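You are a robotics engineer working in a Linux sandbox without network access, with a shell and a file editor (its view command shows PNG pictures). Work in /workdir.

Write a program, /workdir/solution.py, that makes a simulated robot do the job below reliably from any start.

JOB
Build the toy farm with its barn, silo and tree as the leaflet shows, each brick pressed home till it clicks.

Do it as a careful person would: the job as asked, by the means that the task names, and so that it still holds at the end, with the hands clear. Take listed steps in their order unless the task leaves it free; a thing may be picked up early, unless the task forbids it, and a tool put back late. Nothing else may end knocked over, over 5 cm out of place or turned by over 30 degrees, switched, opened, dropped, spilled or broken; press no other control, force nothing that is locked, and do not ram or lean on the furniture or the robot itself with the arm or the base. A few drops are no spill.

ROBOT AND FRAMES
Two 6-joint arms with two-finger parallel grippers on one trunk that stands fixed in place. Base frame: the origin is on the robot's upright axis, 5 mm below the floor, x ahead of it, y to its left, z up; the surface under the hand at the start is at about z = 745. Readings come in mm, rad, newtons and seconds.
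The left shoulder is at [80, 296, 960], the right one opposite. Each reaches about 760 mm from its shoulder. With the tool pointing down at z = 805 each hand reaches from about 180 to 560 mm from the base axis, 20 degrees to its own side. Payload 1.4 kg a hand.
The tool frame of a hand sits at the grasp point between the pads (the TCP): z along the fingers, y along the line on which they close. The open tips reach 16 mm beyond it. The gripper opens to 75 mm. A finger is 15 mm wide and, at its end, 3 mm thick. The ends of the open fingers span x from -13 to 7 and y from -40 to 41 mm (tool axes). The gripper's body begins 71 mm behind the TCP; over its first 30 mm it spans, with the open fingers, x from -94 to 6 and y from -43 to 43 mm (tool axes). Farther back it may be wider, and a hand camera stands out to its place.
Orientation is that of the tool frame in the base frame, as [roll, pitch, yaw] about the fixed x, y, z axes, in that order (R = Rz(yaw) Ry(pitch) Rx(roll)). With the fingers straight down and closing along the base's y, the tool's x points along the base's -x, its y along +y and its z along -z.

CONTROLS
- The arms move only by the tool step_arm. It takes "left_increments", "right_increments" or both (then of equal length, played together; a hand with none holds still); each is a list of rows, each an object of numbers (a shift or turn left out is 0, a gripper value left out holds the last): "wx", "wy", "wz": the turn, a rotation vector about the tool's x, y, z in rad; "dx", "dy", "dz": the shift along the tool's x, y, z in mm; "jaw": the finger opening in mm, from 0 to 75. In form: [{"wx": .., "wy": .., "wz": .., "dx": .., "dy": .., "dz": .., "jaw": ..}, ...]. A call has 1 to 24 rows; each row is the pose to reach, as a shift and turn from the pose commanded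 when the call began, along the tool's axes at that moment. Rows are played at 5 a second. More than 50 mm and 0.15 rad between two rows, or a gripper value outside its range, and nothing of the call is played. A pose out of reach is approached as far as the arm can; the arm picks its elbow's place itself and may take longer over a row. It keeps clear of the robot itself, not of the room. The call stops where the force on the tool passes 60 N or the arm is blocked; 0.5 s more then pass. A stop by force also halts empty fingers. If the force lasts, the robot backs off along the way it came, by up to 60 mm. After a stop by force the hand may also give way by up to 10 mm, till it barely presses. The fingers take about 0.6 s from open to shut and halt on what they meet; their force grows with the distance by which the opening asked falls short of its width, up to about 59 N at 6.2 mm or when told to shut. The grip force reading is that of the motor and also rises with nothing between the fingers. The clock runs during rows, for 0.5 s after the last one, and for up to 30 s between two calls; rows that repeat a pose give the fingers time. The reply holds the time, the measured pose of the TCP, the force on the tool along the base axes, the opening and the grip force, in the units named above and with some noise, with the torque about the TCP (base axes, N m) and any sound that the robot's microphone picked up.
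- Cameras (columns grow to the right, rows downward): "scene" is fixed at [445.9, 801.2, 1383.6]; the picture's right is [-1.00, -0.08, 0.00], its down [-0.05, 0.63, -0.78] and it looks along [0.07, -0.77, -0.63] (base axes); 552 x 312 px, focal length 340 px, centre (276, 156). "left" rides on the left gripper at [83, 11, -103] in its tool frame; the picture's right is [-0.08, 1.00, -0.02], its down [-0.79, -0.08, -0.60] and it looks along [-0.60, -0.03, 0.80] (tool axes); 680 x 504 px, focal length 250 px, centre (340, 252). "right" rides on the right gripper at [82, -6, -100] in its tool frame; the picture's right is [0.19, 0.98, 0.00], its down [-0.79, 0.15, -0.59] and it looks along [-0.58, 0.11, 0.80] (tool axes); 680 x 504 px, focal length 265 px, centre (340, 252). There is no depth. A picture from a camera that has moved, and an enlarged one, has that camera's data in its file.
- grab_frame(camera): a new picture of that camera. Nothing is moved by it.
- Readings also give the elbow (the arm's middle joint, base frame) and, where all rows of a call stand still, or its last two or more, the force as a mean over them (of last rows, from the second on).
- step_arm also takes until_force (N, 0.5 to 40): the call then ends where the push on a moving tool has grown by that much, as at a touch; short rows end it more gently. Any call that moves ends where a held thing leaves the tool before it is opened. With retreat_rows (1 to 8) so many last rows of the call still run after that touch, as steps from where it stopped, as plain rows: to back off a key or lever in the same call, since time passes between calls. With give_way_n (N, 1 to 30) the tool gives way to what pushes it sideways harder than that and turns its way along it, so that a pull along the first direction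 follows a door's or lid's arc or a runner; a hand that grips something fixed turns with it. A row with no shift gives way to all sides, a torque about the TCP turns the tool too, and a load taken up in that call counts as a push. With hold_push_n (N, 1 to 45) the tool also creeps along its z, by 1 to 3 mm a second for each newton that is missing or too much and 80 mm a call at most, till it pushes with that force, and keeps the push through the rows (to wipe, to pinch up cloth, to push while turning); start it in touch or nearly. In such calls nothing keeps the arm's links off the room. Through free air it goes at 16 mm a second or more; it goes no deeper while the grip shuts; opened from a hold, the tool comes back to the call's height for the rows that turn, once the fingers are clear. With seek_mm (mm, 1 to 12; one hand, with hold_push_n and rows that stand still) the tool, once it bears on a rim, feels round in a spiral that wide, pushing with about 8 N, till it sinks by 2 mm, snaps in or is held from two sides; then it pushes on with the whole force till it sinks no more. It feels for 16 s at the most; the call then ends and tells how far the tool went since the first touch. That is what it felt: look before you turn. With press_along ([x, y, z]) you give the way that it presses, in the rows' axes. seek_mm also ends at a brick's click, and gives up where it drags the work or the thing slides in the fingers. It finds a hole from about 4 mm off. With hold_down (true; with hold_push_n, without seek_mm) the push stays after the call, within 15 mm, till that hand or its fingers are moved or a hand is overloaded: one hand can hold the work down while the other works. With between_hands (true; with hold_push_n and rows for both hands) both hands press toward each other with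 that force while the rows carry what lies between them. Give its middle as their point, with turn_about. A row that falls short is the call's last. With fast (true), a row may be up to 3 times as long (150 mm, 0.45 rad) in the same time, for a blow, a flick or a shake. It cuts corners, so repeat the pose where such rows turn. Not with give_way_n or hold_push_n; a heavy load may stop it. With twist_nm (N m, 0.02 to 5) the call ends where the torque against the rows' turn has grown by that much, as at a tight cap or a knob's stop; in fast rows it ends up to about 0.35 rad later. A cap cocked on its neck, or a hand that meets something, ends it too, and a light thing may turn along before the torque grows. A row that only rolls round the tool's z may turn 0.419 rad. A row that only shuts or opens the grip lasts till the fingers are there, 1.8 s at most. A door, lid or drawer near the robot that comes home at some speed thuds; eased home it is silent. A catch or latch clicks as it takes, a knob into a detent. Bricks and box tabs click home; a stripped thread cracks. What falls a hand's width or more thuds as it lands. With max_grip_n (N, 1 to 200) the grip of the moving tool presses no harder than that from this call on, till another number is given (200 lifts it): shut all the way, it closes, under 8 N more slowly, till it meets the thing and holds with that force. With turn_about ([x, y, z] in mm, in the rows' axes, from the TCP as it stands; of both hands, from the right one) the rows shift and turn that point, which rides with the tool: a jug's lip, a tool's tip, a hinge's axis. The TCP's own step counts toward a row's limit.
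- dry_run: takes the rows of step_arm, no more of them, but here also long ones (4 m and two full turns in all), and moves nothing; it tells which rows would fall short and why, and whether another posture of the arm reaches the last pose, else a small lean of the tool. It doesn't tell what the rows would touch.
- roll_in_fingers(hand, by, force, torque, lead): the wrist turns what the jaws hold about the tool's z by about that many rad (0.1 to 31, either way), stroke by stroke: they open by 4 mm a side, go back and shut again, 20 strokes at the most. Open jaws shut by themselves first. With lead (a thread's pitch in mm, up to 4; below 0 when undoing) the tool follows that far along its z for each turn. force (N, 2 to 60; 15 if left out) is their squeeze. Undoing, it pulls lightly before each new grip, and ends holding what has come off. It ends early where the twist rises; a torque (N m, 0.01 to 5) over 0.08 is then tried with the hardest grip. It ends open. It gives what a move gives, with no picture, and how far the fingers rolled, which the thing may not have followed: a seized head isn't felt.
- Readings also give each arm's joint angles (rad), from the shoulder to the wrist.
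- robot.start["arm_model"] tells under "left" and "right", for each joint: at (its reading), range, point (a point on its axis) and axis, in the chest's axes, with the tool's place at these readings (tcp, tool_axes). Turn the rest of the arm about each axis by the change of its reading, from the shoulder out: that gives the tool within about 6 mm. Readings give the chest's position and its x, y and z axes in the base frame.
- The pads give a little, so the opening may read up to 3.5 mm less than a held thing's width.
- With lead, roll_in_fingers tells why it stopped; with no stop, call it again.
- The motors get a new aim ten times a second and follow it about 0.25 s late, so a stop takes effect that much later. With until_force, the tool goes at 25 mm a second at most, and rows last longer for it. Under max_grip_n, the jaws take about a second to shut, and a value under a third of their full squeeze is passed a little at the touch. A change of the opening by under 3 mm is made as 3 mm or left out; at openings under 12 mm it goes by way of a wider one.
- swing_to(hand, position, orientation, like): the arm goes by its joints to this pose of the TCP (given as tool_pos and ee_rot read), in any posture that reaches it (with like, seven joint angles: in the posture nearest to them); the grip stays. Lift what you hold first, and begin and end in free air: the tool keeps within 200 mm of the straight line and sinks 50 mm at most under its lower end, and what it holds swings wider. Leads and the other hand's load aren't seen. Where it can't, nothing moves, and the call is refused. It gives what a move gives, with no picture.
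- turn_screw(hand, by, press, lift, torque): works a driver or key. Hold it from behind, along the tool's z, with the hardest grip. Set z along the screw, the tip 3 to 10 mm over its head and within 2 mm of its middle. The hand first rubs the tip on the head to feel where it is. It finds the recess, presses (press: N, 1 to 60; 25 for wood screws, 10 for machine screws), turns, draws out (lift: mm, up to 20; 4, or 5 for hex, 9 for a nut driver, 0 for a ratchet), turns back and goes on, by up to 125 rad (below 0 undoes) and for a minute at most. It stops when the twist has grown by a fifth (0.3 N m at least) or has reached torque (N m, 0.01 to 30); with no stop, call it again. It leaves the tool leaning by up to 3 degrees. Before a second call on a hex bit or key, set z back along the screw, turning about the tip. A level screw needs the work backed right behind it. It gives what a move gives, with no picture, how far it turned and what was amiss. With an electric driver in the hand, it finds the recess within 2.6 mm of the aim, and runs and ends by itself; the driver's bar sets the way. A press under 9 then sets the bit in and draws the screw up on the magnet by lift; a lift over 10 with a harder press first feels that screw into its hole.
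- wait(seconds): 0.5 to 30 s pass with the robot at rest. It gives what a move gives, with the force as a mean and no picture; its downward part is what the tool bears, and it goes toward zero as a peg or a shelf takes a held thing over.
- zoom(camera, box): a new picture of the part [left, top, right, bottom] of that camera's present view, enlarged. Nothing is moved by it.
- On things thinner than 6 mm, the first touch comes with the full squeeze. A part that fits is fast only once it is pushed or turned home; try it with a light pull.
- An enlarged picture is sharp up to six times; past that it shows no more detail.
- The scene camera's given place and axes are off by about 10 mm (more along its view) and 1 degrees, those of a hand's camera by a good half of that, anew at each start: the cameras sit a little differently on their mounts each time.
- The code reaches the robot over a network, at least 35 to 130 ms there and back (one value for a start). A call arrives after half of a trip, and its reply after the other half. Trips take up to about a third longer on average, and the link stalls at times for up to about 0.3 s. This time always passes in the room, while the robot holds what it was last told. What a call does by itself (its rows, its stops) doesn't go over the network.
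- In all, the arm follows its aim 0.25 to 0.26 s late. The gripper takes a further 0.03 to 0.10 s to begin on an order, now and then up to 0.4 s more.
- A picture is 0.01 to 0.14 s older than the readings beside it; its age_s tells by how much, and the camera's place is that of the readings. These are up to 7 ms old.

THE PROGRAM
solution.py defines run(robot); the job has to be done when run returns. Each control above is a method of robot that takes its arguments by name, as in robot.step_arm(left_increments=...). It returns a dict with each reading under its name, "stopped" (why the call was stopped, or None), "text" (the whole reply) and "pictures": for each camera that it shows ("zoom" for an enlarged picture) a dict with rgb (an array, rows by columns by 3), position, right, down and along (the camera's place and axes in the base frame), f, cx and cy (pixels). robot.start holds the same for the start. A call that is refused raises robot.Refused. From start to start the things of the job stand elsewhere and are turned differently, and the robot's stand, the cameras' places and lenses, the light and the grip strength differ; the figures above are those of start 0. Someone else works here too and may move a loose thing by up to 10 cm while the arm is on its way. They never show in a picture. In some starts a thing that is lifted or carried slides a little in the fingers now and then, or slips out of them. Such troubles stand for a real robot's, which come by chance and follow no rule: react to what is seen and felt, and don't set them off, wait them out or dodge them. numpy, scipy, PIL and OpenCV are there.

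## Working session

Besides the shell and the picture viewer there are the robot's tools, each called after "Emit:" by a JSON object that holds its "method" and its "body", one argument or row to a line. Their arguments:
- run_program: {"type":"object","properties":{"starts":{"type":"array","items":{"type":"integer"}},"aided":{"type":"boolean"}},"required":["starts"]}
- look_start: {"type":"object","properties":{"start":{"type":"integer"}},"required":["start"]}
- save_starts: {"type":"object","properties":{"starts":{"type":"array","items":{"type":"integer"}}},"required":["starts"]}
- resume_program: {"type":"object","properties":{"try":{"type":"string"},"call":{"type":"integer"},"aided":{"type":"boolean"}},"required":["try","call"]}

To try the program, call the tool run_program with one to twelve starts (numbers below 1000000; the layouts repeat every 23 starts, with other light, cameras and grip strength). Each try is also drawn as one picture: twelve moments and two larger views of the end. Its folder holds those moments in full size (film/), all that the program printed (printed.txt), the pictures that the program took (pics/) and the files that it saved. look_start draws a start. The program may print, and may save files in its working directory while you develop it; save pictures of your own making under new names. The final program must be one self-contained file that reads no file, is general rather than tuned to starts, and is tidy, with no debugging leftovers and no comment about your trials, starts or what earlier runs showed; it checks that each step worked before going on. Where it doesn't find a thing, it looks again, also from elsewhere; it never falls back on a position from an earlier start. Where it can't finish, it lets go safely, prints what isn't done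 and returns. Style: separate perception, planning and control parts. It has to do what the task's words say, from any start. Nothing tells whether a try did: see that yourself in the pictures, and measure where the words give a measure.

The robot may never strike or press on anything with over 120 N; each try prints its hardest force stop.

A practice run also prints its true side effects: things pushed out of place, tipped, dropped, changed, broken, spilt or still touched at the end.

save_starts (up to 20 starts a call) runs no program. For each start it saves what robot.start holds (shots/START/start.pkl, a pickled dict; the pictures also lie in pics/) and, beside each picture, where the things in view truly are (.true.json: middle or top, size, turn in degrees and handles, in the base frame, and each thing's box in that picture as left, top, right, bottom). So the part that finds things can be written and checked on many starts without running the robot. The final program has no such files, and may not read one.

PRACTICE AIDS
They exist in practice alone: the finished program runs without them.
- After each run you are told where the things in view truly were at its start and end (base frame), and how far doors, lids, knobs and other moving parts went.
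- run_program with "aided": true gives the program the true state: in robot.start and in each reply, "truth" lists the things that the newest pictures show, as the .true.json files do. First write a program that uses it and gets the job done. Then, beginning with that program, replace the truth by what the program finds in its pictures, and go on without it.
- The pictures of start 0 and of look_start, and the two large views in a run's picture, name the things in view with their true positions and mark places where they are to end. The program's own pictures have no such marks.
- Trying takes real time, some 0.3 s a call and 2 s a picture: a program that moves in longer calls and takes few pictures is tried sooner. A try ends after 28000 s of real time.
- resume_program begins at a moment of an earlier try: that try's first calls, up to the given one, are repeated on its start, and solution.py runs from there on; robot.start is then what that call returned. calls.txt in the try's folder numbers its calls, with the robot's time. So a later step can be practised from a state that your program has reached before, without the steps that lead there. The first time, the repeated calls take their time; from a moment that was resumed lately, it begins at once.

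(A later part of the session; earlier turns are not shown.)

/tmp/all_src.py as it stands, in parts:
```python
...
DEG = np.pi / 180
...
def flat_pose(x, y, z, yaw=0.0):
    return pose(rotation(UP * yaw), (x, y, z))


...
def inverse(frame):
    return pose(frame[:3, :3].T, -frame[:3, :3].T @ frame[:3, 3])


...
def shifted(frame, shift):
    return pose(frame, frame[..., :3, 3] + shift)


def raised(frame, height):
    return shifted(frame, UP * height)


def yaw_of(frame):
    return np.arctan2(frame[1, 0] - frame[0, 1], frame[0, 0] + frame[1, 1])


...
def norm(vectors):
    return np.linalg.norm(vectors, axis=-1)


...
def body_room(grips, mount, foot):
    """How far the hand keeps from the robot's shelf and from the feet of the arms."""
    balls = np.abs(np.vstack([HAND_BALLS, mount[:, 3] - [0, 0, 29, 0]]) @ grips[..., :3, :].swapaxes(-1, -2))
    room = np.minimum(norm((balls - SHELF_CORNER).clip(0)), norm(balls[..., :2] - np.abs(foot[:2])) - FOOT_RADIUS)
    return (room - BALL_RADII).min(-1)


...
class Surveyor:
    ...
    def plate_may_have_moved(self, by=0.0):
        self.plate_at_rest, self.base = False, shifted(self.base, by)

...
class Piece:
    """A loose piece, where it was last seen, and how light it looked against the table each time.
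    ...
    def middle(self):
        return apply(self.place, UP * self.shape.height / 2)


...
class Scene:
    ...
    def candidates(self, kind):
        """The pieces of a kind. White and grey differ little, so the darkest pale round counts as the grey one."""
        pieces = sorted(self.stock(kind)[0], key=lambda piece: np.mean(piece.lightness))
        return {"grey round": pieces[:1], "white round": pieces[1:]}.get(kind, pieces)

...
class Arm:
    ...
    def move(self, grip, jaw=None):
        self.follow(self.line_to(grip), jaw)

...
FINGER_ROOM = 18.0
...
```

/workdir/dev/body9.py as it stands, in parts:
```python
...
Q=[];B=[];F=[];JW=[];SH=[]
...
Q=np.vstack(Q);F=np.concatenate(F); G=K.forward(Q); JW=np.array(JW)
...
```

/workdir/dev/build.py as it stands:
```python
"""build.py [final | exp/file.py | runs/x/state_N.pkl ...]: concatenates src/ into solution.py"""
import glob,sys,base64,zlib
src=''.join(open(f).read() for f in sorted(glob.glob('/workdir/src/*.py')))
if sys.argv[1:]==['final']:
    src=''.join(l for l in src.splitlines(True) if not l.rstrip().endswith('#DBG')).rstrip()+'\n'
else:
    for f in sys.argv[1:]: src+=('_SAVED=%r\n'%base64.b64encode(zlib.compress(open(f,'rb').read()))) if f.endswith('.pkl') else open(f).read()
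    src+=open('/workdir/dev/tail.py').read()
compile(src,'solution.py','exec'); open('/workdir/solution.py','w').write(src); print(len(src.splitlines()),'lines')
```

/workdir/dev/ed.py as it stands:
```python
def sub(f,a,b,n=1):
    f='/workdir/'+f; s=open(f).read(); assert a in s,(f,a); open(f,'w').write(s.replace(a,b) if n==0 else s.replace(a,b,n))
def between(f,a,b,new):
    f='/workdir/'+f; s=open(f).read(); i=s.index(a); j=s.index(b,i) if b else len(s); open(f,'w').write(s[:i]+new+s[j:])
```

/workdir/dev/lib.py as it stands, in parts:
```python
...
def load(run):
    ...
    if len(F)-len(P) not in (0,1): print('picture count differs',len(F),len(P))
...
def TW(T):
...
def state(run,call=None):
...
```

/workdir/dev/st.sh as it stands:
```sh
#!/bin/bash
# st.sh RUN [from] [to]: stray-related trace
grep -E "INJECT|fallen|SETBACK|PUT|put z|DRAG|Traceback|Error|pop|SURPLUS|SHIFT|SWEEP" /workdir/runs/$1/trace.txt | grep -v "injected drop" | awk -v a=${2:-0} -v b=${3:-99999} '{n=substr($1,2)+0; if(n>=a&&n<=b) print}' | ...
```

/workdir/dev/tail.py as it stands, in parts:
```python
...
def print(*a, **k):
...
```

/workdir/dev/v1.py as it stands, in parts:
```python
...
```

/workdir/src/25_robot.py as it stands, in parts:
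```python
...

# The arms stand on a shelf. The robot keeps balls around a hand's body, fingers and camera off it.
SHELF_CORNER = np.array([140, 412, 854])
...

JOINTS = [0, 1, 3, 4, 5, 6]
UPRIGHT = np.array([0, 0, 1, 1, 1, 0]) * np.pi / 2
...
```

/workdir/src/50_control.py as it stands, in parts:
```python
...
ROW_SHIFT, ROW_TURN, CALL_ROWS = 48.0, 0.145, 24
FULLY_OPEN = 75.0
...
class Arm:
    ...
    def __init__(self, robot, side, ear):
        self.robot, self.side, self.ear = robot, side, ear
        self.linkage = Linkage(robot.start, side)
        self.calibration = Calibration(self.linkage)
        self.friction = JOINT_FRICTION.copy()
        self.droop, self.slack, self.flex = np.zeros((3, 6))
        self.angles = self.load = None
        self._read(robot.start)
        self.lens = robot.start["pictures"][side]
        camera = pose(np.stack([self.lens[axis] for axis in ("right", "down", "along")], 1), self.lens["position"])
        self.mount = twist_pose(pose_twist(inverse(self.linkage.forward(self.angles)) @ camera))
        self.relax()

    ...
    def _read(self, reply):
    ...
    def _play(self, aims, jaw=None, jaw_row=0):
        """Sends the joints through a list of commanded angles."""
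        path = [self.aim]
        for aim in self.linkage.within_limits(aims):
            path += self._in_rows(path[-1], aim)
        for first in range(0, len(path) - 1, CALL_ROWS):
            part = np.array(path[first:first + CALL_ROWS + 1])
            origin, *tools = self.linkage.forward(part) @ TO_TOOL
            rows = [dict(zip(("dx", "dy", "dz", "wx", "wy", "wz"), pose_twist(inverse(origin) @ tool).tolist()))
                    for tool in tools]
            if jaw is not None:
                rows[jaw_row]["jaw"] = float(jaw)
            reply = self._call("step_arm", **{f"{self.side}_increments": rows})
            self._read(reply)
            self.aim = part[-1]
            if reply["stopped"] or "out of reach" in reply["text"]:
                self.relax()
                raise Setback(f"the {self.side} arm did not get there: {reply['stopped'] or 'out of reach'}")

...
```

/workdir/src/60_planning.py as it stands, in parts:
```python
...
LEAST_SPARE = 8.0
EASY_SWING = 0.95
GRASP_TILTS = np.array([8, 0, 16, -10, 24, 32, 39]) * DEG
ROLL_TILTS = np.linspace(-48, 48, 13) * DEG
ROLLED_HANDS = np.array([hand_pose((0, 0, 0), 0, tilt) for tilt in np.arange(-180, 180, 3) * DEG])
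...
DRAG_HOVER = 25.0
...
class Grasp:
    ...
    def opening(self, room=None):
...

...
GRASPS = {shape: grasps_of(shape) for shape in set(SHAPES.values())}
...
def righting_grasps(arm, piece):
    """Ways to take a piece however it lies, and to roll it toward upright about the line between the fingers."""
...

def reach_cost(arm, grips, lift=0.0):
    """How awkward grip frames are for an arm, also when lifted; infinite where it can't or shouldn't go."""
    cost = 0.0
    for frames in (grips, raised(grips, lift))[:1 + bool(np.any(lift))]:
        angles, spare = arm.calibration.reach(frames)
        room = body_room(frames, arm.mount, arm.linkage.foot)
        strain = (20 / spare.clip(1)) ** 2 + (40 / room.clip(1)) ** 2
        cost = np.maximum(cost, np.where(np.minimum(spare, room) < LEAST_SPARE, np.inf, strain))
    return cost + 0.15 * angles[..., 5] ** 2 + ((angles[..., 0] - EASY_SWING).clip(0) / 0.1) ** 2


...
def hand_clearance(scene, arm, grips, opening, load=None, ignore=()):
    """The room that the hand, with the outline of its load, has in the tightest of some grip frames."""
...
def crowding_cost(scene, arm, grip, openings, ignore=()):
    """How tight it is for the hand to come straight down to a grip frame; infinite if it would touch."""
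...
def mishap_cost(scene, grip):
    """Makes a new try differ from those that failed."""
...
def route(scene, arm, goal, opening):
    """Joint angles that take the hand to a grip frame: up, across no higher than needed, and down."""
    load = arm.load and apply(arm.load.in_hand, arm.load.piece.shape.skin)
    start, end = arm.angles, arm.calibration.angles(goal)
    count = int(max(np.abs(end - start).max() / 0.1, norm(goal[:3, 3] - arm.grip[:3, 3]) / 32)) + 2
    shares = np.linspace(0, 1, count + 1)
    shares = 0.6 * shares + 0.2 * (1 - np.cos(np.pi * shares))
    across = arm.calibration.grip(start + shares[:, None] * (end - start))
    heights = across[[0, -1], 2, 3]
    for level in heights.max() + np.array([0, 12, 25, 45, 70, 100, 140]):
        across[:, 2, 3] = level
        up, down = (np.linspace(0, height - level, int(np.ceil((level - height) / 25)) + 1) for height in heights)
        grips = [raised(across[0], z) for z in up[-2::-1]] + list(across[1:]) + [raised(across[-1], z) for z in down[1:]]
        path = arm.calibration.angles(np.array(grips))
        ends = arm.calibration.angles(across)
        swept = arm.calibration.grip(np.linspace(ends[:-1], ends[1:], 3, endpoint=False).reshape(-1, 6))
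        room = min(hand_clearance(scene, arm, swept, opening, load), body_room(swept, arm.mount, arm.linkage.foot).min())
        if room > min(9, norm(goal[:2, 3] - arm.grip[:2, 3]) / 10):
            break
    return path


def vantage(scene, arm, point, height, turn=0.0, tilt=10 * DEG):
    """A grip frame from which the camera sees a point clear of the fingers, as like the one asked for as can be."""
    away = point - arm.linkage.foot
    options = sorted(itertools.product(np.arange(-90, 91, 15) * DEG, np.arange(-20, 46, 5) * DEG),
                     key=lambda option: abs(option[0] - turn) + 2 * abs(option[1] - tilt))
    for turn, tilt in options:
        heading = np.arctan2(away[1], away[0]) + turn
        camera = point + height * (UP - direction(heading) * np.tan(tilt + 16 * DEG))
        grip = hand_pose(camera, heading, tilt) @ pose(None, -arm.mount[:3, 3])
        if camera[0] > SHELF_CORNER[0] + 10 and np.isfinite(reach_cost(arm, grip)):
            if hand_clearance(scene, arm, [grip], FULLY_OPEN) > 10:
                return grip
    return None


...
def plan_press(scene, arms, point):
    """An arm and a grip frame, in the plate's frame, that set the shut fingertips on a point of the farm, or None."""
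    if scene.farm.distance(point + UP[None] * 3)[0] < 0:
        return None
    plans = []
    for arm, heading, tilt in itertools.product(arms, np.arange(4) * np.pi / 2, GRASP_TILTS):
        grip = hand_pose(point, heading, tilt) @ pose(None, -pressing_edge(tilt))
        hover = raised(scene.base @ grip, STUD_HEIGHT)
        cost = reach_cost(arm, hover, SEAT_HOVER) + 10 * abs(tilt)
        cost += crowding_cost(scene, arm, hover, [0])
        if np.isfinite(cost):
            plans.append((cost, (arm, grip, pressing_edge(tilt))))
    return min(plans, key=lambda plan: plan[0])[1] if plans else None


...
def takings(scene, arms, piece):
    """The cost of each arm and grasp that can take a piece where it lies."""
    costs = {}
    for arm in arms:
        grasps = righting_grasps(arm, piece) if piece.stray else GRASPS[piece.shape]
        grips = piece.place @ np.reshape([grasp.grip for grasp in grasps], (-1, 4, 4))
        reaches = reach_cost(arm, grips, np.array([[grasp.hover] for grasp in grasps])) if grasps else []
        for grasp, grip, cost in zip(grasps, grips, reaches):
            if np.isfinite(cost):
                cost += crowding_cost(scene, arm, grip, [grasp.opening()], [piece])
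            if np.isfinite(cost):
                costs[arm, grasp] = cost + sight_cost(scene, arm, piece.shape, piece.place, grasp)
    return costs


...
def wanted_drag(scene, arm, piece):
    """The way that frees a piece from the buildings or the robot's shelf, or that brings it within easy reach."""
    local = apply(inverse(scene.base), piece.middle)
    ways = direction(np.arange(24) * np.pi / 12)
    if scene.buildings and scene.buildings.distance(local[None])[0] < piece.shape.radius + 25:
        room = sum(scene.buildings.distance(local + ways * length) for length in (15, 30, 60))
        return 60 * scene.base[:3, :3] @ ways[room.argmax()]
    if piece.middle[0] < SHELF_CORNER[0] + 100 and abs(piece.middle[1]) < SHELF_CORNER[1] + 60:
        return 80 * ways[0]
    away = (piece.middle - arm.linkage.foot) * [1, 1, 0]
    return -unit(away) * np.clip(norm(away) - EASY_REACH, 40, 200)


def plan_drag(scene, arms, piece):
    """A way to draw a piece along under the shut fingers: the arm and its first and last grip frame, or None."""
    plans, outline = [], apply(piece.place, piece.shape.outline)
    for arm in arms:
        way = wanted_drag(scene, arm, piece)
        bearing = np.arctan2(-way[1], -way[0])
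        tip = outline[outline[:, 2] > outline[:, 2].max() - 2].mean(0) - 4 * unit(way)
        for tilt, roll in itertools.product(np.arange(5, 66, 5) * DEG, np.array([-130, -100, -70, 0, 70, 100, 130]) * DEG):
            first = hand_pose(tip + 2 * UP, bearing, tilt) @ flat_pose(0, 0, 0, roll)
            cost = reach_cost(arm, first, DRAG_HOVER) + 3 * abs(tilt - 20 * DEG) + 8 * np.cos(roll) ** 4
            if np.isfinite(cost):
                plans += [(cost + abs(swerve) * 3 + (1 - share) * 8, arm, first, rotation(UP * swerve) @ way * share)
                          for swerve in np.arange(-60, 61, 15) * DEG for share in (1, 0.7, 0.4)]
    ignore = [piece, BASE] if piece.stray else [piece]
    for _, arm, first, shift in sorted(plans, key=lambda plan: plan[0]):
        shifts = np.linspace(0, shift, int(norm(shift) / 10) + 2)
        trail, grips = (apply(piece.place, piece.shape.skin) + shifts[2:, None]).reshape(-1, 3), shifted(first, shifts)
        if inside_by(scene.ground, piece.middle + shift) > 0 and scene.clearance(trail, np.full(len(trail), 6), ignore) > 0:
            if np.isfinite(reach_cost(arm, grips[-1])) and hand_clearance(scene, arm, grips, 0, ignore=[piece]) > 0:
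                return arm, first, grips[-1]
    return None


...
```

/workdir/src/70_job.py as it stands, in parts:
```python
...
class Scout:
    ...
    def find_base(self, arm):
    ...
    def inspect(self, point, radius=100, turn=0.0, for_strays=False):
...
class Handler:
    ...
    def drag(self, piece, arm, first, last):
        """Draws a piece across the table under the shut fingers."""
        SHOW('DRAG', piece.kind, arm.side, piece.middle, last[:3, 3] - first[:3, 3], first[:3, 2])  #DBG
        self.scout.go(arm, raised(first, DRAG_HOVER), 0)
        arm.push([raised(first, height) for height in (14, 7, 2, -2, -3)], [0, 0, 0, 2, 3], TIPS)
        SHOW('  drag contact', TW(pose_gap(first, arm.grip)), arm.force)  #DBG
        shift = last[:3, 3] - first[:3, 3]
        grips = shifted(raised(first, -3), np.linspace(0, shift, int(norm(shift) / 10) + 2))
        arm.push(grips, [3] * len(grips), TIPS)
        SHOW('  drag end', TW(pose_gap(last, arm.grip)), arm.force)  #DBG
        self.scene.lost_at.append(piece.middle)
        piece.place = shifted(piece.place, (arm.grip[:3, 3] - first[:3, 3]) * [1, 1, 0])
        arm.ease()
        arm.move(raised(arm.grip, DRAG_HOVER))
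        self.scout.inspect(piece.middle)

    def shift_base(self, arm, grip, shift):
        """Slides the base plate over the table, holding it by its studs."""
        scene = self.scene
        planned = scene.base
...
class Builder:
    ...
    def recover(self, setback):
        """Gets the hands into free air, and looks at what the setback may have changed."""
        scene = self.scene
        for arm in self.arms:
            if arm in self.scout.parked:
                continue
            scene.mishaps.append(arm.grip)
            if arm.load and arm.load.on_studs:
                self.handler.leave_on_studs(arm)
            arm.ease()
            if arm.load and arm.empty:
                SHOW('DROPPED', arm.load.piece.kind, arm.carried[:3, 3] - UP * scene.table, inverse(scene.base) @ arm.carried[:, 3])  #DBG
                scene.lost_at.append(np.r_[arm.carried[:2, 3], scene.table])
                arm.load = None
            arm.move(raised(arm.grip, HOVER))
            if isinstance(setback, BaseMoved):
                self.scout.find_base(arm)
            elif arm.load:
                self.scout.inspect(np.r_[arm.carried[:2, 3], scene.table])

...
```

```bash
cd /workdir/dev && cat > body12.py <<'E'
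from body9 import *
r0=body_room(G,D['mount'],K.foot)
keep=F|(r0<35); G=G[keep];F=F[keep];JW=JW[keep];Q=Q[keep]
def box(q): return norm(q.clip(0))+q.max(1).clip(None,0)
def dist(p,par):
    front,side,top,bottom,f2,s2,t2,_=par
    return np.stack([box(np.stack([p[:,0]-front,abs(p[:,1])-side,np.maximum(p[:,2]-top,bottom-p[:,2])],1)),
                     norm(p[:,:2]-K.foot[:2])-f2],1)
def model(x,nf):
    par=x[:8]; S=x[8:].reshape(-1,4); out=[]
    for i,s in enumerate(S):
        for sg in ((1,-1) if i<nf else (0,)):
            p=np.tile(np.r_[s[:3],1],(len(G),1))
            if sg: p[:,1]=sg*(p[:,1]+JW/2)
            out.append(dist(np.einsum('nij,nj->ni',G,p)[:,:3],par)-s[3])
    return np.stack(out,1)
cam=list(D['mount'][:3,3]-[0,0,29]); print(cam)
for nf,balls in ((2,[-3,3,-15,22,-20,10,-50,30, -64,-15,-109,60,0,0,-110,60]+cam+[36]),):
  x0=np.array([150,420,854,800,40,50,960,0]+balls,float)
  def res(x):
    d=model(x,nf).min((1,2)); return np.r_[d[~F].clip(None,0),d[F],(x-x0)/20]
  r=least_squares(res,x0,loss='soft_l1',f_scale=3); d=model(r.x,nf); m=d.min((1,2))
  print(r.cost); print(r.x.reshape(-1,4).round()); print(' stop',np.percentile(m[F],[0,2,10,50,90,95,98,100]).round())
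  w=d.reshape(len(d),-1).argmin(1); print(np.bincount(w[F]))
s=F&(m>13); print(np.c_[Q[s],G[s,:3,3],m[s],JW[s],w[s],(G[s]@D['mount'][:,3])[:,:3]].round(1))
E
python body12.py
```

```text
[np.float64(82.52848054266849), np.float64(11.718780451276956), np.float64(-149.44617332285327)]
6462.615118528061
[[ 152.  421.  852.  798.]
 [  41.   50.  960.   -0.]
 [  -0.   -0.  -12.   21.]
 [ -16.   -0.  -65.   41.]
 [ -67.   -1. -100.   55.]
 [ -28.    1.  -93.   55.]
 [  85.    8. -138.   28.]]
 stop [-14.  -7.  -3.   1.   7.  10.  14.  26.]
[ 85   0  98   0 156   0 189   0 130   0  94   0 140  50]
[[  0.1  -0.4   2.6   0.5   1.6   0.1 275.9 276.8 860.   15.4  75.   13.  151.6 288.  936.6]
 [ -1.3   0.3   2.4   0.5   1.1  -1.9 165.1 507.4 750.   21.8  75.    6.   60.6 584.9 817.4]
 [ -0.6   0.2   2.6   0.3   1.4   1.4 263.4 352.9 750.   23.3  75.    8.  280.4 287.5 880. ]
 [  0.5   0.    2.6   0.5   1.3  -1.6 242.  205.7 780.   15.7  75.    6.  305.4 295.3 877. ]
 [ -0.1  -0.1   2.5   0.6   1.6   0.1 238.4 321.4 820.   16.2  75.   13.  146.8 313.1 934. ]
 [ -0.8  -0.4   2.6   0.5   1.5  -0.1 220.  446.9 860.   14.8  75.   13.  113.3 377.1 932.1]
 [ -1.3   0.3   2.5   0.4   1.6  -0.  110.6 471.4 750.   13.6  75.   12.   74.3 404.2 875. ]
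 [  0.8   0.3   2.4   0.4   1.4  -1.2 253.  116.9 750.   23.   75.    6.  305.5 203.2 856.1]
 [  0.9   0.5   2.1   0.6   1.2  -1.8 244.9  34.2 750.   18.7  75.    8.  356.7  86.8 828.6]
 [  1.1   0.4   2.1   0.7   1.9  -1.5 292.9  90.  820.   14.   75.    8.  327.2  99.4 962.1]
 [ -0.5  -0.1   2.5   0.7   1.6   0.2 221.1 370.1 820.1  17.6  75.   13.  144.8 320.7 934.9]
 [ -1.5   0.3   2.6   0.3   0.8   0.  202.5 467.1 800.   15.4   0.   12.  105.  392.3 879.7]
 [  1.    0.6   2.5  -0.    2.3  -1.7 335.4 166.7 755.   25.6   0.    8.  321.8 145.8 899.3]
 [ -0.4   0.1   2.5   0.7   1.5   0.2 196.  338.8 800.   16.2   0.   13.  140.9 313.5 933.4]
 [  0.    0.    2.5   0.6   1.6  -0.  225.2 298.6 800.   14.2   0.   13.  144.2 314.3 921. ]
 [  0.8  -0.1   2.5   0.7   2.    0.4 219.6 231.5 830.   15.4   0.   13.  109.3 234.6 926.3]
 [ -0.2  -0.2   2.6   0.7   2.    0.5 211.1 390.2 830.1  14.7   0.   13.  141.7 300.9 923.2]
 [ -0.    0.    2.5   0.6   1.6   0.1 220.7 309.8 800.   14.1  50.   13.  143.2 309.1 924.4]
 [ -0.7   0.2   2.5   0.6   1.6   1.3 231.2 378.7 770.   15.6  50.    8.  271.  311.5 893.9]
 [ -0.3   0.2   2.6   0.4   2.2   1.7 221.7 420.9 755.   15.3  50.    4.  268.8 292.7 807.8]
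 [  0.1   0.1   2.7   0.5   1.4   2.  234.8 221.4 770.   14.9  50.    8.  272.4 160.1 897.6]
 [ -0.4   0.    2.5   0.6   1.6   0.  212.1 367.6 800.   13.3  50.   13.  133.3 340.7 920.6]
 [ -0.6  -0.1   2.5   0.7   1.5   0.2 211.1 375.2 830.   15.4  50.   13.  140.5 326.2 948.7]
 [  1.    0.6   2.    0.9   1.6  -1.4 251.3 100.1 770.   13.1  50.    8.  336.1 126.4 886.5]
 [ -0.    0.2   2.6   0.5   1.8  -1.9 231.2 381.1 755.   16.2  50.    8.  294.8 429.7 877.7]
 [  0.7   0.3   2.4   0.7   1.6  -1.6 257.9 189.5 770.   13.2  50.    8.  336.1 220.2 890. ]
 [  0.4   0.2   2.6   0.5   1.5  -1.6 231.2 268.4 755.   14.2  50.    8.  287.6 344.7 866.7]]
```

```bash
cd /workdir && cp -r src src_bak_031 && cat dev/ed.py && cat > /tmp/e1.py <<'E'
import sys; sys.path.insert(0,'/workdir/dev')
from ed import *
between('25_robot.py','# The arms stand on a shelf.','JOINTS = [0, 1, 3','''# The arms stand on a shelf. The robot keeps balls around a hand's fingers, body and camera off it.
SHELF_MIDDLE, SHELF_HALF = np.array([0, 0, 825]), np.array([152, 421, 27])
FOOT_RADIUS = 47.0
BALL_RADII = [21, 21, 41, 41, 55, 55, 28]


def body_room(grips, opening, mount, foot):
    """How far the hand keeps from the robot's shelf and from the feet of the arms."""
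    balls = [[x, side * opening / 2, z, 1] for x, z in ((0, -12), (-16, -65)) for side in (-1, 1)]
    balls += [[-67, 0, -100, 1], [-28, 0, -93, 1], mount[:, 3] - [0, 0, 18, 0]]
    balls = np.abs(balls @ grips[..., :3, :].swapaxes(-1, -2) - SHELF_MIDDLE)
    room = np.minimum(norm((balls - SHELF_HALF).clip(0)), norm(balls[..., :2] - np.abs(foot[:2])) - FOOT_RADIUS)
    return (room - BALL_RADII).min(-1)


''')
sub('60_planning.py','def reach_cost(arm, grips, lift=0.0):','def reach_cost(arm, grips, lift=0.0, opening=FULLY_OPEN):')
sub('60_planning.py','body_room(frames, arm.mount','body_room(frames, opening, arm.mount')
sub('60_planning.py','''        room = min(hand_clearance(scene, arm, swept, opening, load), body_room(swept, arm.mount, arm.linkage.foot).min())
''','''        room = min(hand_clearance(scene, arm, swept, opening, load), body_room(swept, opening, arm.mount, arm.linkage.foot).min())
''')
sub('60_planning.py','SHELF_CORNER[0] + 10 and','SHELF_HALF[0] and')
sub('60_planning.py','piece.middle[0] < SHELF_CORNER[0] + 100 and abs(piece.middle[1]) < SHELF_CORNER[1] + 60','piece.middle[0] < SHELF_HALF[0] + 90 and abs(piece.middle[1]) < SHELF_HALF[1] + 50')
sub('60_planning.py','''        grasps = righting_grasps(arm, piece) if piece.stray else GRASPS[piece.shape]
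        grips = piece.place @ np.reshape([grasp.grip for grasp in grasps], (-1, 4, 4))
        reaches = reach_cost(arm, grips, np.array([[grasp.hover] for grasp in grasps])) if grasps else []
        for grasp, grip, cost in zip(grasps, grips, reaches):
''','''        for grasp in righting_grasps(arm, piece) if piece.stray else GRASPS[piece.shape]:
            grip = piece.place @ grasp.grip
            cost = reach_cost(arm, grip, grasp.hover, grasp.opening())
''')
sub('60_planning.py','''            cost = reach_cost(arm, first, DRAG_HOVER) + 3 * abs(tilt - 20 * DEG) + 8 * np.cos(roll) ** 4
''','''            cost = reach_cost(arm, first, DRAG_HOVER, 0) + 3 * abs(tilt - 20 * DEG) + 8 * np.cos(roll) ** 4 + 3 * mishap_cost(scene, first)
''')
sub('60_planning.py','np.isfinite(reach_cost(arm, grips[-1]))','np.isfinite(reach_cost(arm, grips[-1], 0, 0))')
sub('50_control.py','''        for first in range(0, len(path) - 1, CALL_ROWS):
''','''        self.goal = path[-1]
        for first in range(0, len(path) - 1, CALL_ROWS):
''')
sub('50_control.py','''        self._read(robot.start)
''','''        self._read(robot.start)
        self.goal = self.angles
''')
sub('70_job.py','scene.mishaps.append(arm.grip)','scene.mishaps.append(arm.grip if arm.flex.any() else arm.calibration.grip(arm.goal))')
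E
python /tmp/e1.py && cd dev && cat > r4.py <<'E'
from lib import *
b=state('031_start121',1020); s=b.scene; p=s.candidates('green brick')[0]; P=p.place
print(p.middle,yaw_of(P)/DEG)
for dx,yaw in itertools.product((0,-15),range(0,90,15)):
    p.place=shifted(P,[dx,0,0])@flat_pose(0,0,0,yaw*DEG)
    t=time.time(); tk=takings(s,b.arms,p); print(dx,yaw,len(tk),f'{time.time()-t:.1f}s',end=' ')
    for (a,g),cst in sorted(tk.items(),key=lambda kv:kv[1]+kv[0][1].cost)[:1]: print('   ',a.side,round(cst,1),round(g.cost,1),round(g.tilt/DEG),(p.place@g.grip)[:3,0],body_room(p.place@g.grip,g.opening(),a.mount,a.linkage.foot).round(),end='')
    t=time.time(); d=plan_drag(s,b.arms,p); print('   drag',d and (d[0].side,d[1][:3,2],d[1][:3,0],d[2][:3,3]-d[1][:3,3],body_room(d[1],0,d[0].mount,d[0].linkage.foot).round()),f'{time.time()-t:.1f}s')
E
python r4.py
```

```text
def sub(f,a,b,n=1):
    f='/workdir/'+f; s=open(f).read(); assert a in s,(f,a); open(f,'w').write(s.replace(a,b) if n==0 else s.replace(a,b,n))
def between(f,a,b,new):
    f='/workdir/'+f; s=open(f).read(); i=s.index(a); j=s.index(b,i) if b else len(s); open(f,'w').write(s[:i]+new+s[j:])Traceback (most recent call last):
  File "/tmp/e1.py", line 3, in <module>
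    between('25_robot.py','# The arms stand on a shelf.','JOINTS = [0, 1, 3','''# The arms stand on a shelf. The robot keeps balls around a hand's fingers, body and camera off it.
    ~~~~~~~^^^^^^^^^^^^^^^^^^^^^^^^^^^^^^^^^^^^^^^^^^^^^^^^^^^^^^^^^^^^^^^^^^^^^^^^^^^^^^^^^^^^^^^^^^^^^^^^^^^^^^^^^^^^^^^^^^^^^^^^^^^^^^^^^^^^^^^^^^^^^^^^^^^^^^^^^^^^^^^^^^^^^^^^
    SHELF_MIDDLE, SHELF_HALF = np.array([0, 0, 825]), np.array([152, 421, 27])
    ^^^^^^^^^^^^^^^^^^^^^^^^^^^^^^^^^^^^^^^^^^^^^^^^^^^^^^^^^^^^^^^^^^^^^^^^^^
    ...<12 lines>...
    
    
    ''')
    ^^^^
  File "/workdir/dev/ed.py", line 4, in between
    f='/workdir/'+f; s=open(f).read(); i=s.index(a); j=s.index(b,i) if b else len(s); open(f,'w').write(s[:i]+new+s[j:])
                       ~~~~^^^
FileNotFoundError: [Errno 2] No such file or directory: '/workdir/25_robot.py'
python3.13: can't open file '/workdir/r4.py': [Errno 2] No such file or directory
```

```bash
cd /workdir && sed -i "s#f='/workdir/'+f;#f='/workdir/'+('src/' if f[0].isdigit() else '')+f;#" dev/ed.py && python - <<'E'
s=open('/tmp/e1.py').read()
s=s[:s.index("sub('50_control.py','''        for first")]
s+='''
sub('50_control.py',"""        before = self.angles
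        self._play(path + self.droop""","""        before, self.goal = self.angles, path[-1]
        self._play(path + self.droop""")
sub('50_control.py',"""        self._read(robot.start)
""","""        self._read(robot.start)
        self.goal = self.angles
""")
sub('70_job.py','scene.mishaps.append(arm.grip)','scene.mishaps.append(arm.calibration.grip(arm.goal))')
'''
open('/tmp/e1.py','w').write(s)
E
python /tmp/e1.py; cd dev; cat > r4.py <<'E'
from lib import *
b=state('031_start121',1020); s=b.scene; p=s.candidates('green brick')[0]; P=p.place
print(p.middle,yaw_of(P)/DEG)
for dx,yaw in itertools.product((0,-15),range(0,90,15)):
    p.place=shifted(P,[dx,0,0])@flat_pose(0,0,0,yaw*DEG)
    t=time.time(); tk=takings(s,b.arms,p); print(dx,yaw,len(tk),f'{time.time()-t:.1f}s',end=' ')
    for (a,g),cst in sorted(tk.items(),key=lambda kv:kv[1]+kv[0][1].cost)[:1]: print('   ',a.side,round(cst,1),round(g.cost,1),round(g.tilt/DEG),(p.place@g.grip)[:3,0],body_room(p.place@g.grip,g.opening(),a.mount,a.linkage.foot).round(),end='')
    t=time.time(); d=plan_drag(s,b.arms,p); print('   drag',d and (d[0].side,d[1][:3,2],d[1][:3,0],d[2][:3,3]-d[1][:3,3],body_room(d[1],0,d[0].mount,d[0].linkage.foot).round()),f'{time.time()-t:.1f}s')
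E
python r4.py
```

```text
[193.99 370.29 752.45] -26.047036713943136
0 0 2 0.0s     left 14.1 2.7 -10 [-0.88  0.43  0.17] 13.0   drag ('left', array([-0.42, -0.  , -0.91]), array([-0.16, -0.98,  0.07]), array([80.,  0.,  0.]), np.float64(26.0)) 0.1s
0 15 3 0.0s     left 6.2 1.7 -10 [-0.97  0.19  0.17] 17.0   drag ('left', array([-0.42, -0.  , -0.91]), array([-0.16, -0.98,  0.07]), array([80.,  0.,  0.]), np.float64(26.0)) 0.1s
0 30 3 0.0s     left 4.4 2.7 -10 [-0.98 -0.07  0.17] 20.0   drag ('left', array([-0.42, -0.  , -0.91]), array([-0.16, -0.98,  0.07]), array([80.,  0.,  0.]), np.float64(26.0)) 0.1s
0 45 2 0.0s     left 9.5 1.7 -10 [-0.93 -0.32  0.17] 17.0   drag ('left', array([-0.42, -0.  , -0.91]), array([-0.16, -0.98,  0.07]), array([80.,  0.,  0.]), np.float64(26.0)) 0.1s
0 60 0 0.0s    drag ('left', array([-0.42, -0.  , -0.91]), array([-0.16, -0.98,  0.07]), array([80.,  0.,  0.]), np.float64(26.0)) 0.1s
0 75 0 0.0s    drag ('left', array([-0.42, -0.  , -0.91]), array([-0.16, -0.98,  0.07]), array([80.,  0.,  0.]), np.float64(26.0)) 0.1s
-15 0 0 0.0s    drag ('left', array([-0.82, -0.  , -0.57]), array([-0.1 ,  0.98,  0.14]), array([80.,  0.,  0.]), np.float64(19.0)) 0.1s
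-15 15 0 0.0s    drag ('left', array([-0.82, -0.  , -0.57]), array([-0.1 ,  0.98,  0.14]), array([80.,  0.,  0.]), np.float64(19.0)) 0.1s
-15 30 0 0.0s    drag ('left', array([-0.82, -0.  , -0.57]), array([-0.1 ,  0.98,  0.14]), array([80.,  0.,  0.]), np.float64(19.0)) 0.1s
-15 45 0 0.0s    drag ('left', array([-0.82, -0.  , -0.57]), array([-0.1 ,  0.98,  0.14]), array([80.,  0.,  0.]), np.float64(19.0)) 0.1s
-15 60 0 0.0s    drag ('left', array([-0.82, -0.  , -0.57]), array([-0.1 ,  0.98,  0.14]), array([80.,  0.,  0.]), np.float64(19.0)) 0.1s
-15 75 0 0.0s    drag ('left', array([-0.82, -0.  , -0.57]), array([-0.1 ,  0.98,  0.14]), array([80.,  0.,  0.]), np.float64(19.0)) 0.1s
```

```bash
cd /workdir && python - <<'E'
import sys; sys.path.insert(0,'/workdir/dev')
from ed import *
sub('60_planning.py','''            if np.isfinite(cost):
                cost += crowding_cost(scene, arm, grip, [grasp.opening()], [piece])
            if np.isfinite(cost):
''','''            if np.isfinite(cost):
                cost += crowding_cost(scene, arm, grip, [grasp.opening()], [piece])
            if np.isfinite(cost) and mishap_cost(scene, grip) < HOPELESS:
''')
sub('60_planning.py','EASY_SWING = 0.95\n','EASY_SWING = 0.95\nHOPELESS = 7.5\n')
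E
dev/st.sh 031_start120 | cut -c1-220 | head -60
```

```text
68 PUT green beam [ 543 -272 748.1] lean 0.0
71 put z -0 lean 0.31 True
74 SHIFT BASE right [-12 -84 0] [ 0. 8. 6 127 -127 -0. ]
93 PUT blue round [ 507 -362 748. ] lean 0.0
96 put z 0 lean 0.36 True
99 SHIFT BASE right [ 0 -24 0] [ 8. -0. 6 180. -0. 0. ]
101 SETBACK the base plate is not where it was
105 SHIFT BASE right [ 48 -72 0] [ 8. -0. 6 180. -0. 0. ]
189 PUT red brick [417 33 748.2] lean 0.0
192 put z 0.89 lean 0.19 True
249 PUT red brick [417 33 747.8] lean 0.0
252 put z 0.93 lean 0 True
291 PUT red brick [417 33 747.7] lean 0.0
294 put z 0.87 lean 0.36 True
309 INJECT red brick farm 62.62 16.2
316 fallen 0.94 1.01 0.98 0.92 0.03 lean 177.29 [450. -38 771.8]
324 PUT red brick [440 59 773.7] lean 97.53
328 put z 0.72 lean 97.45 True
334 fallen 0.87 0.16 1 0.89 0 lean 90.29 [444 59 771.9]
342 PUT red brick [451 52 752.9] lean 13.29
345 put z 1 lean 13 True
384 DRAG white plate left [724 289 750.5] [-174 2 0. ] [ 0 -0. -0.8]
402 INJECT white plate farm 78.75 55.36
410 fallen 0.96 1.07 0.94 0.99 0.29 lean 0.08 [505 -84 759. ]
412 DRAG white plate left [505 -84 762.2] [-23 55 -0.1] [ 0 -0 -0.9]
425 SETBACK the white plate is not where it was
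430 fallen 0.93 1.08 0.98 0.98 0.16 lean 0.46 [487 -32 758.4]
432 DRAG white plate left [487 -32 761.6] [-29 52 0. ] [ 0 -0 -0.9]
442 SETBACK the white plate is not where it was
447 fallen 0.97 1.09 0.97 0.98 0.48 lean 0.25 [460 10 758.5]
449 DRAG white plate left [460 10 761.7] [-35 48 -0.1] [ 0 -0 -0.9]
458 DRAG white plate left [428 54 761.7] [-25 33. 0. ] [ 0 -0 -0.9]
477 INJECT white round farm 62.11 1.22
484 fallen 0.64 0.04 1 0 0.05 lean 88.54 [331 -50 762.9]
485 fallen 0.09 0.06 0.91 0 3.02 lean 72.51 [303 -9 758.5]
488 fallen 0.72 0.77 0.73 0 0 lean 121.82 [321 77. 773.9]
489 fallen 0.48 0.57 1 0.03 2.15 lean 87.72 [417 205 765.1]
493 fallen 0.51 0.87 0.75 0 8.88 lean 54.23 [287 4 773.2]
494 fallen 0.33 0.32 1 0.25 0.75 lean 141.03 [394 60 789.1]
496 DRAG white plate left [406 85 761.7] [-25 54 0.1] [ 0 -0 -0.9]
506 fallen 0.57 0.15 0.53 0 1.52 lean 161.77 [313 142 782. ]
507 fallen 0.34 1.09 0.83 0.31 1 lean 1.09 [368 111 746.8]
510 fallen 0.46 0.75 1 0 0.18 lean 138.65 [323 212 771.9]
511 fallen 0.56 0.01 1 0.01 1.03 lean 133.81 [401 213 771. ]
515 fallen 0.44 0.85 0.75 0 2.48 lean 138.18 [303 -4 774.4]
516 fallen 0.42 0.74 1 0 6.28 lean 55.76 [270 59 773.2]
521 SETBACK the white plate is not where it was
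527 fallen 0.96 1.07 1 0.98 0.82 lean 0.09 [390 137 758.7]
528 fallen 0.51 0.09 1 0 0.22 lean 103 [328 -24 766.9]
529 fallen 0.85 -0.04 0.59 0.93 1.19 lean 102.04 [330 226 764.6]
532 fallen 0.59 0.42 1 0 2.37 lean 38.51 [323 316 754.3]
536 fallen 0.47 0.56 1 0 3.69 lean 121.53 [303 130 766.2]
537 fallen 0.51 0.04 1 0 1.34 lean 90.05 [272 124 763.9]
547 PUT white tile [453 393 747.4] lean 0.0
550 put z -0.55 lean 0.15 True
555 DRAG white plate left [390 137 761.9] [ 1 60. -0. ] [ 0 -0 -0.9]
565 fallen 0.64 0.53 0.72 0 1.65 lean 103.84 [329 205 768.1]
567 SETBACK the white round is not where it was
578 DRAG white plate left [392 192. 761.9] [ 0 42. 0. ] [ 0 -0 -0.9]
588 fallen 0.88 0.02 0 0.93 1.44 lean 102.31 [330 275 768.4]
```

```bash
cd /workdir/dev && python v1.py 031_start120 409 410 411 430 >/dev/null; cat > r5.py <<'E'
from lib import *
run='031_start120'
b=state(run,405); s=b.scene
for a in b.arms: a.load=None
e=[e for e in load(run) if e['tag']=='fit' and e['stage']=='stray' and e['call']<=410][-1]
p=Piece(e['kind'],e['place'],[0],stray=True); s.pieces=[q for q in s.pieces if q.kind!=p.kind]+[p]
print(TW(inverse(s.base)@p.place))
for arm in b.arms:
  for g in righting_grasps(arm,p):
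    grip=p.place@g.grip
    if g.room==FINGER_ROOM or abs(g.tilt)>0.2: continue
    print(arm.side,round(g.tilt/DEG),(inverse(s.base)@grip)[:3,3],reach_cost(arm,grip,g.hover,g.opening()).round(1),round(min(hand_clearance(s,arm,[raised(grip,h)],g.opening(),ignore=[p]) for h in (0,6,14,28)),1))
E
python r5.py | head -24
```

```text
[-56.81 -25.98   9.1   -0.06  -0.07 172.85]
left -8 [-55.98 -26.08  11.85] inf -10.8
left -8 [-84.41 -22.52  11.8 ] inf -5.5
left -8 [-27.55 -29.65  11.91] inf -10.5
left 0 [-56.81 -25.98  11.09] inf -10.6
left 0 [-85.24 -22.41  11.03] inf -6.3
left 0 [-28.38 -29.55  11.14] inf -7.8
left 8 [-57.64 -25.88  11.85] inf -10.3
left 8 [-86.07 -22.31  11.79] inf -8.6
left 8 [-29.21 -29.44  11.91] inf -3.8
left -8 [-57.64 -25.88  11.85] inf -9.1
left -8 [-29.21 -29.44  11.91] inf -7.4
left -8 [-86.07 -22.31  11.79] inf -10.8
left 0 [-56.81 -25.98  11.09] inf -10.4
left 0 [-28.38 -29.55  11.14] inf -6.3
left 0 [-85.24 -22.41  11.03] inf -10.6
left 8 [-55.98 -26.08  11.85] inf -10.7
left 8 [-27.55 -29.65  11.91] inf -5.1
left 8 [-84.41 -22.52  11.8 ] inf -10.4
right -8 [-55.98 -26.08  11.85] inf -10.8
right -8 [-84.41 -22.52  11.8 ] inf -5.5
right -8 [-27.55 -29.65  11.91] inf -10.5
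right 0 [-56.81 -25.98  11.09] inf -10.6
right 0 [-85.24 -22.41  11.03] inf -6.3
```

View /workdir/view/a.png

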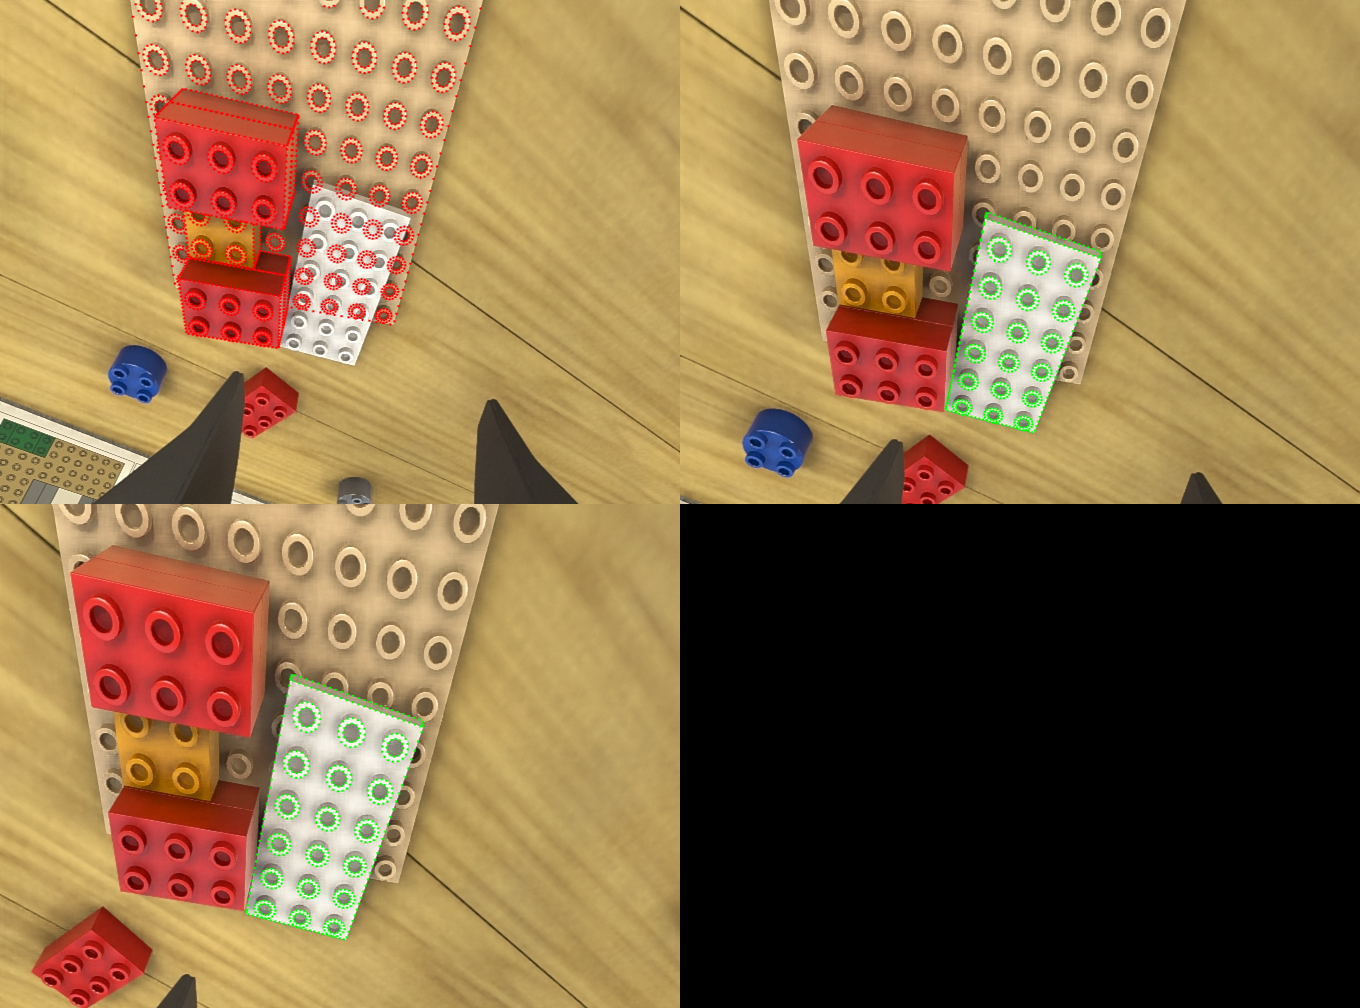

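```bash
cd /workdir && python - <<'E'
import sys; sys.path.insert(0,'/workdir/dev')
from ed import *
sub('70_job.py','''        arm.move(raised(arm.grip, DRAG_HOVER))
        self.scout.inspect(piece.middle)
''','''        arm.move(raised(arm.grip, DRAG_HOVER))
        if piece.stray:
            self.scene.surveyor.plate_may_have_moved()
            self.scout.find_base(arm)
        self.scout.inspect(piece.middle)
''')
E
python dev/build.py
```

```text
2771 lines
```

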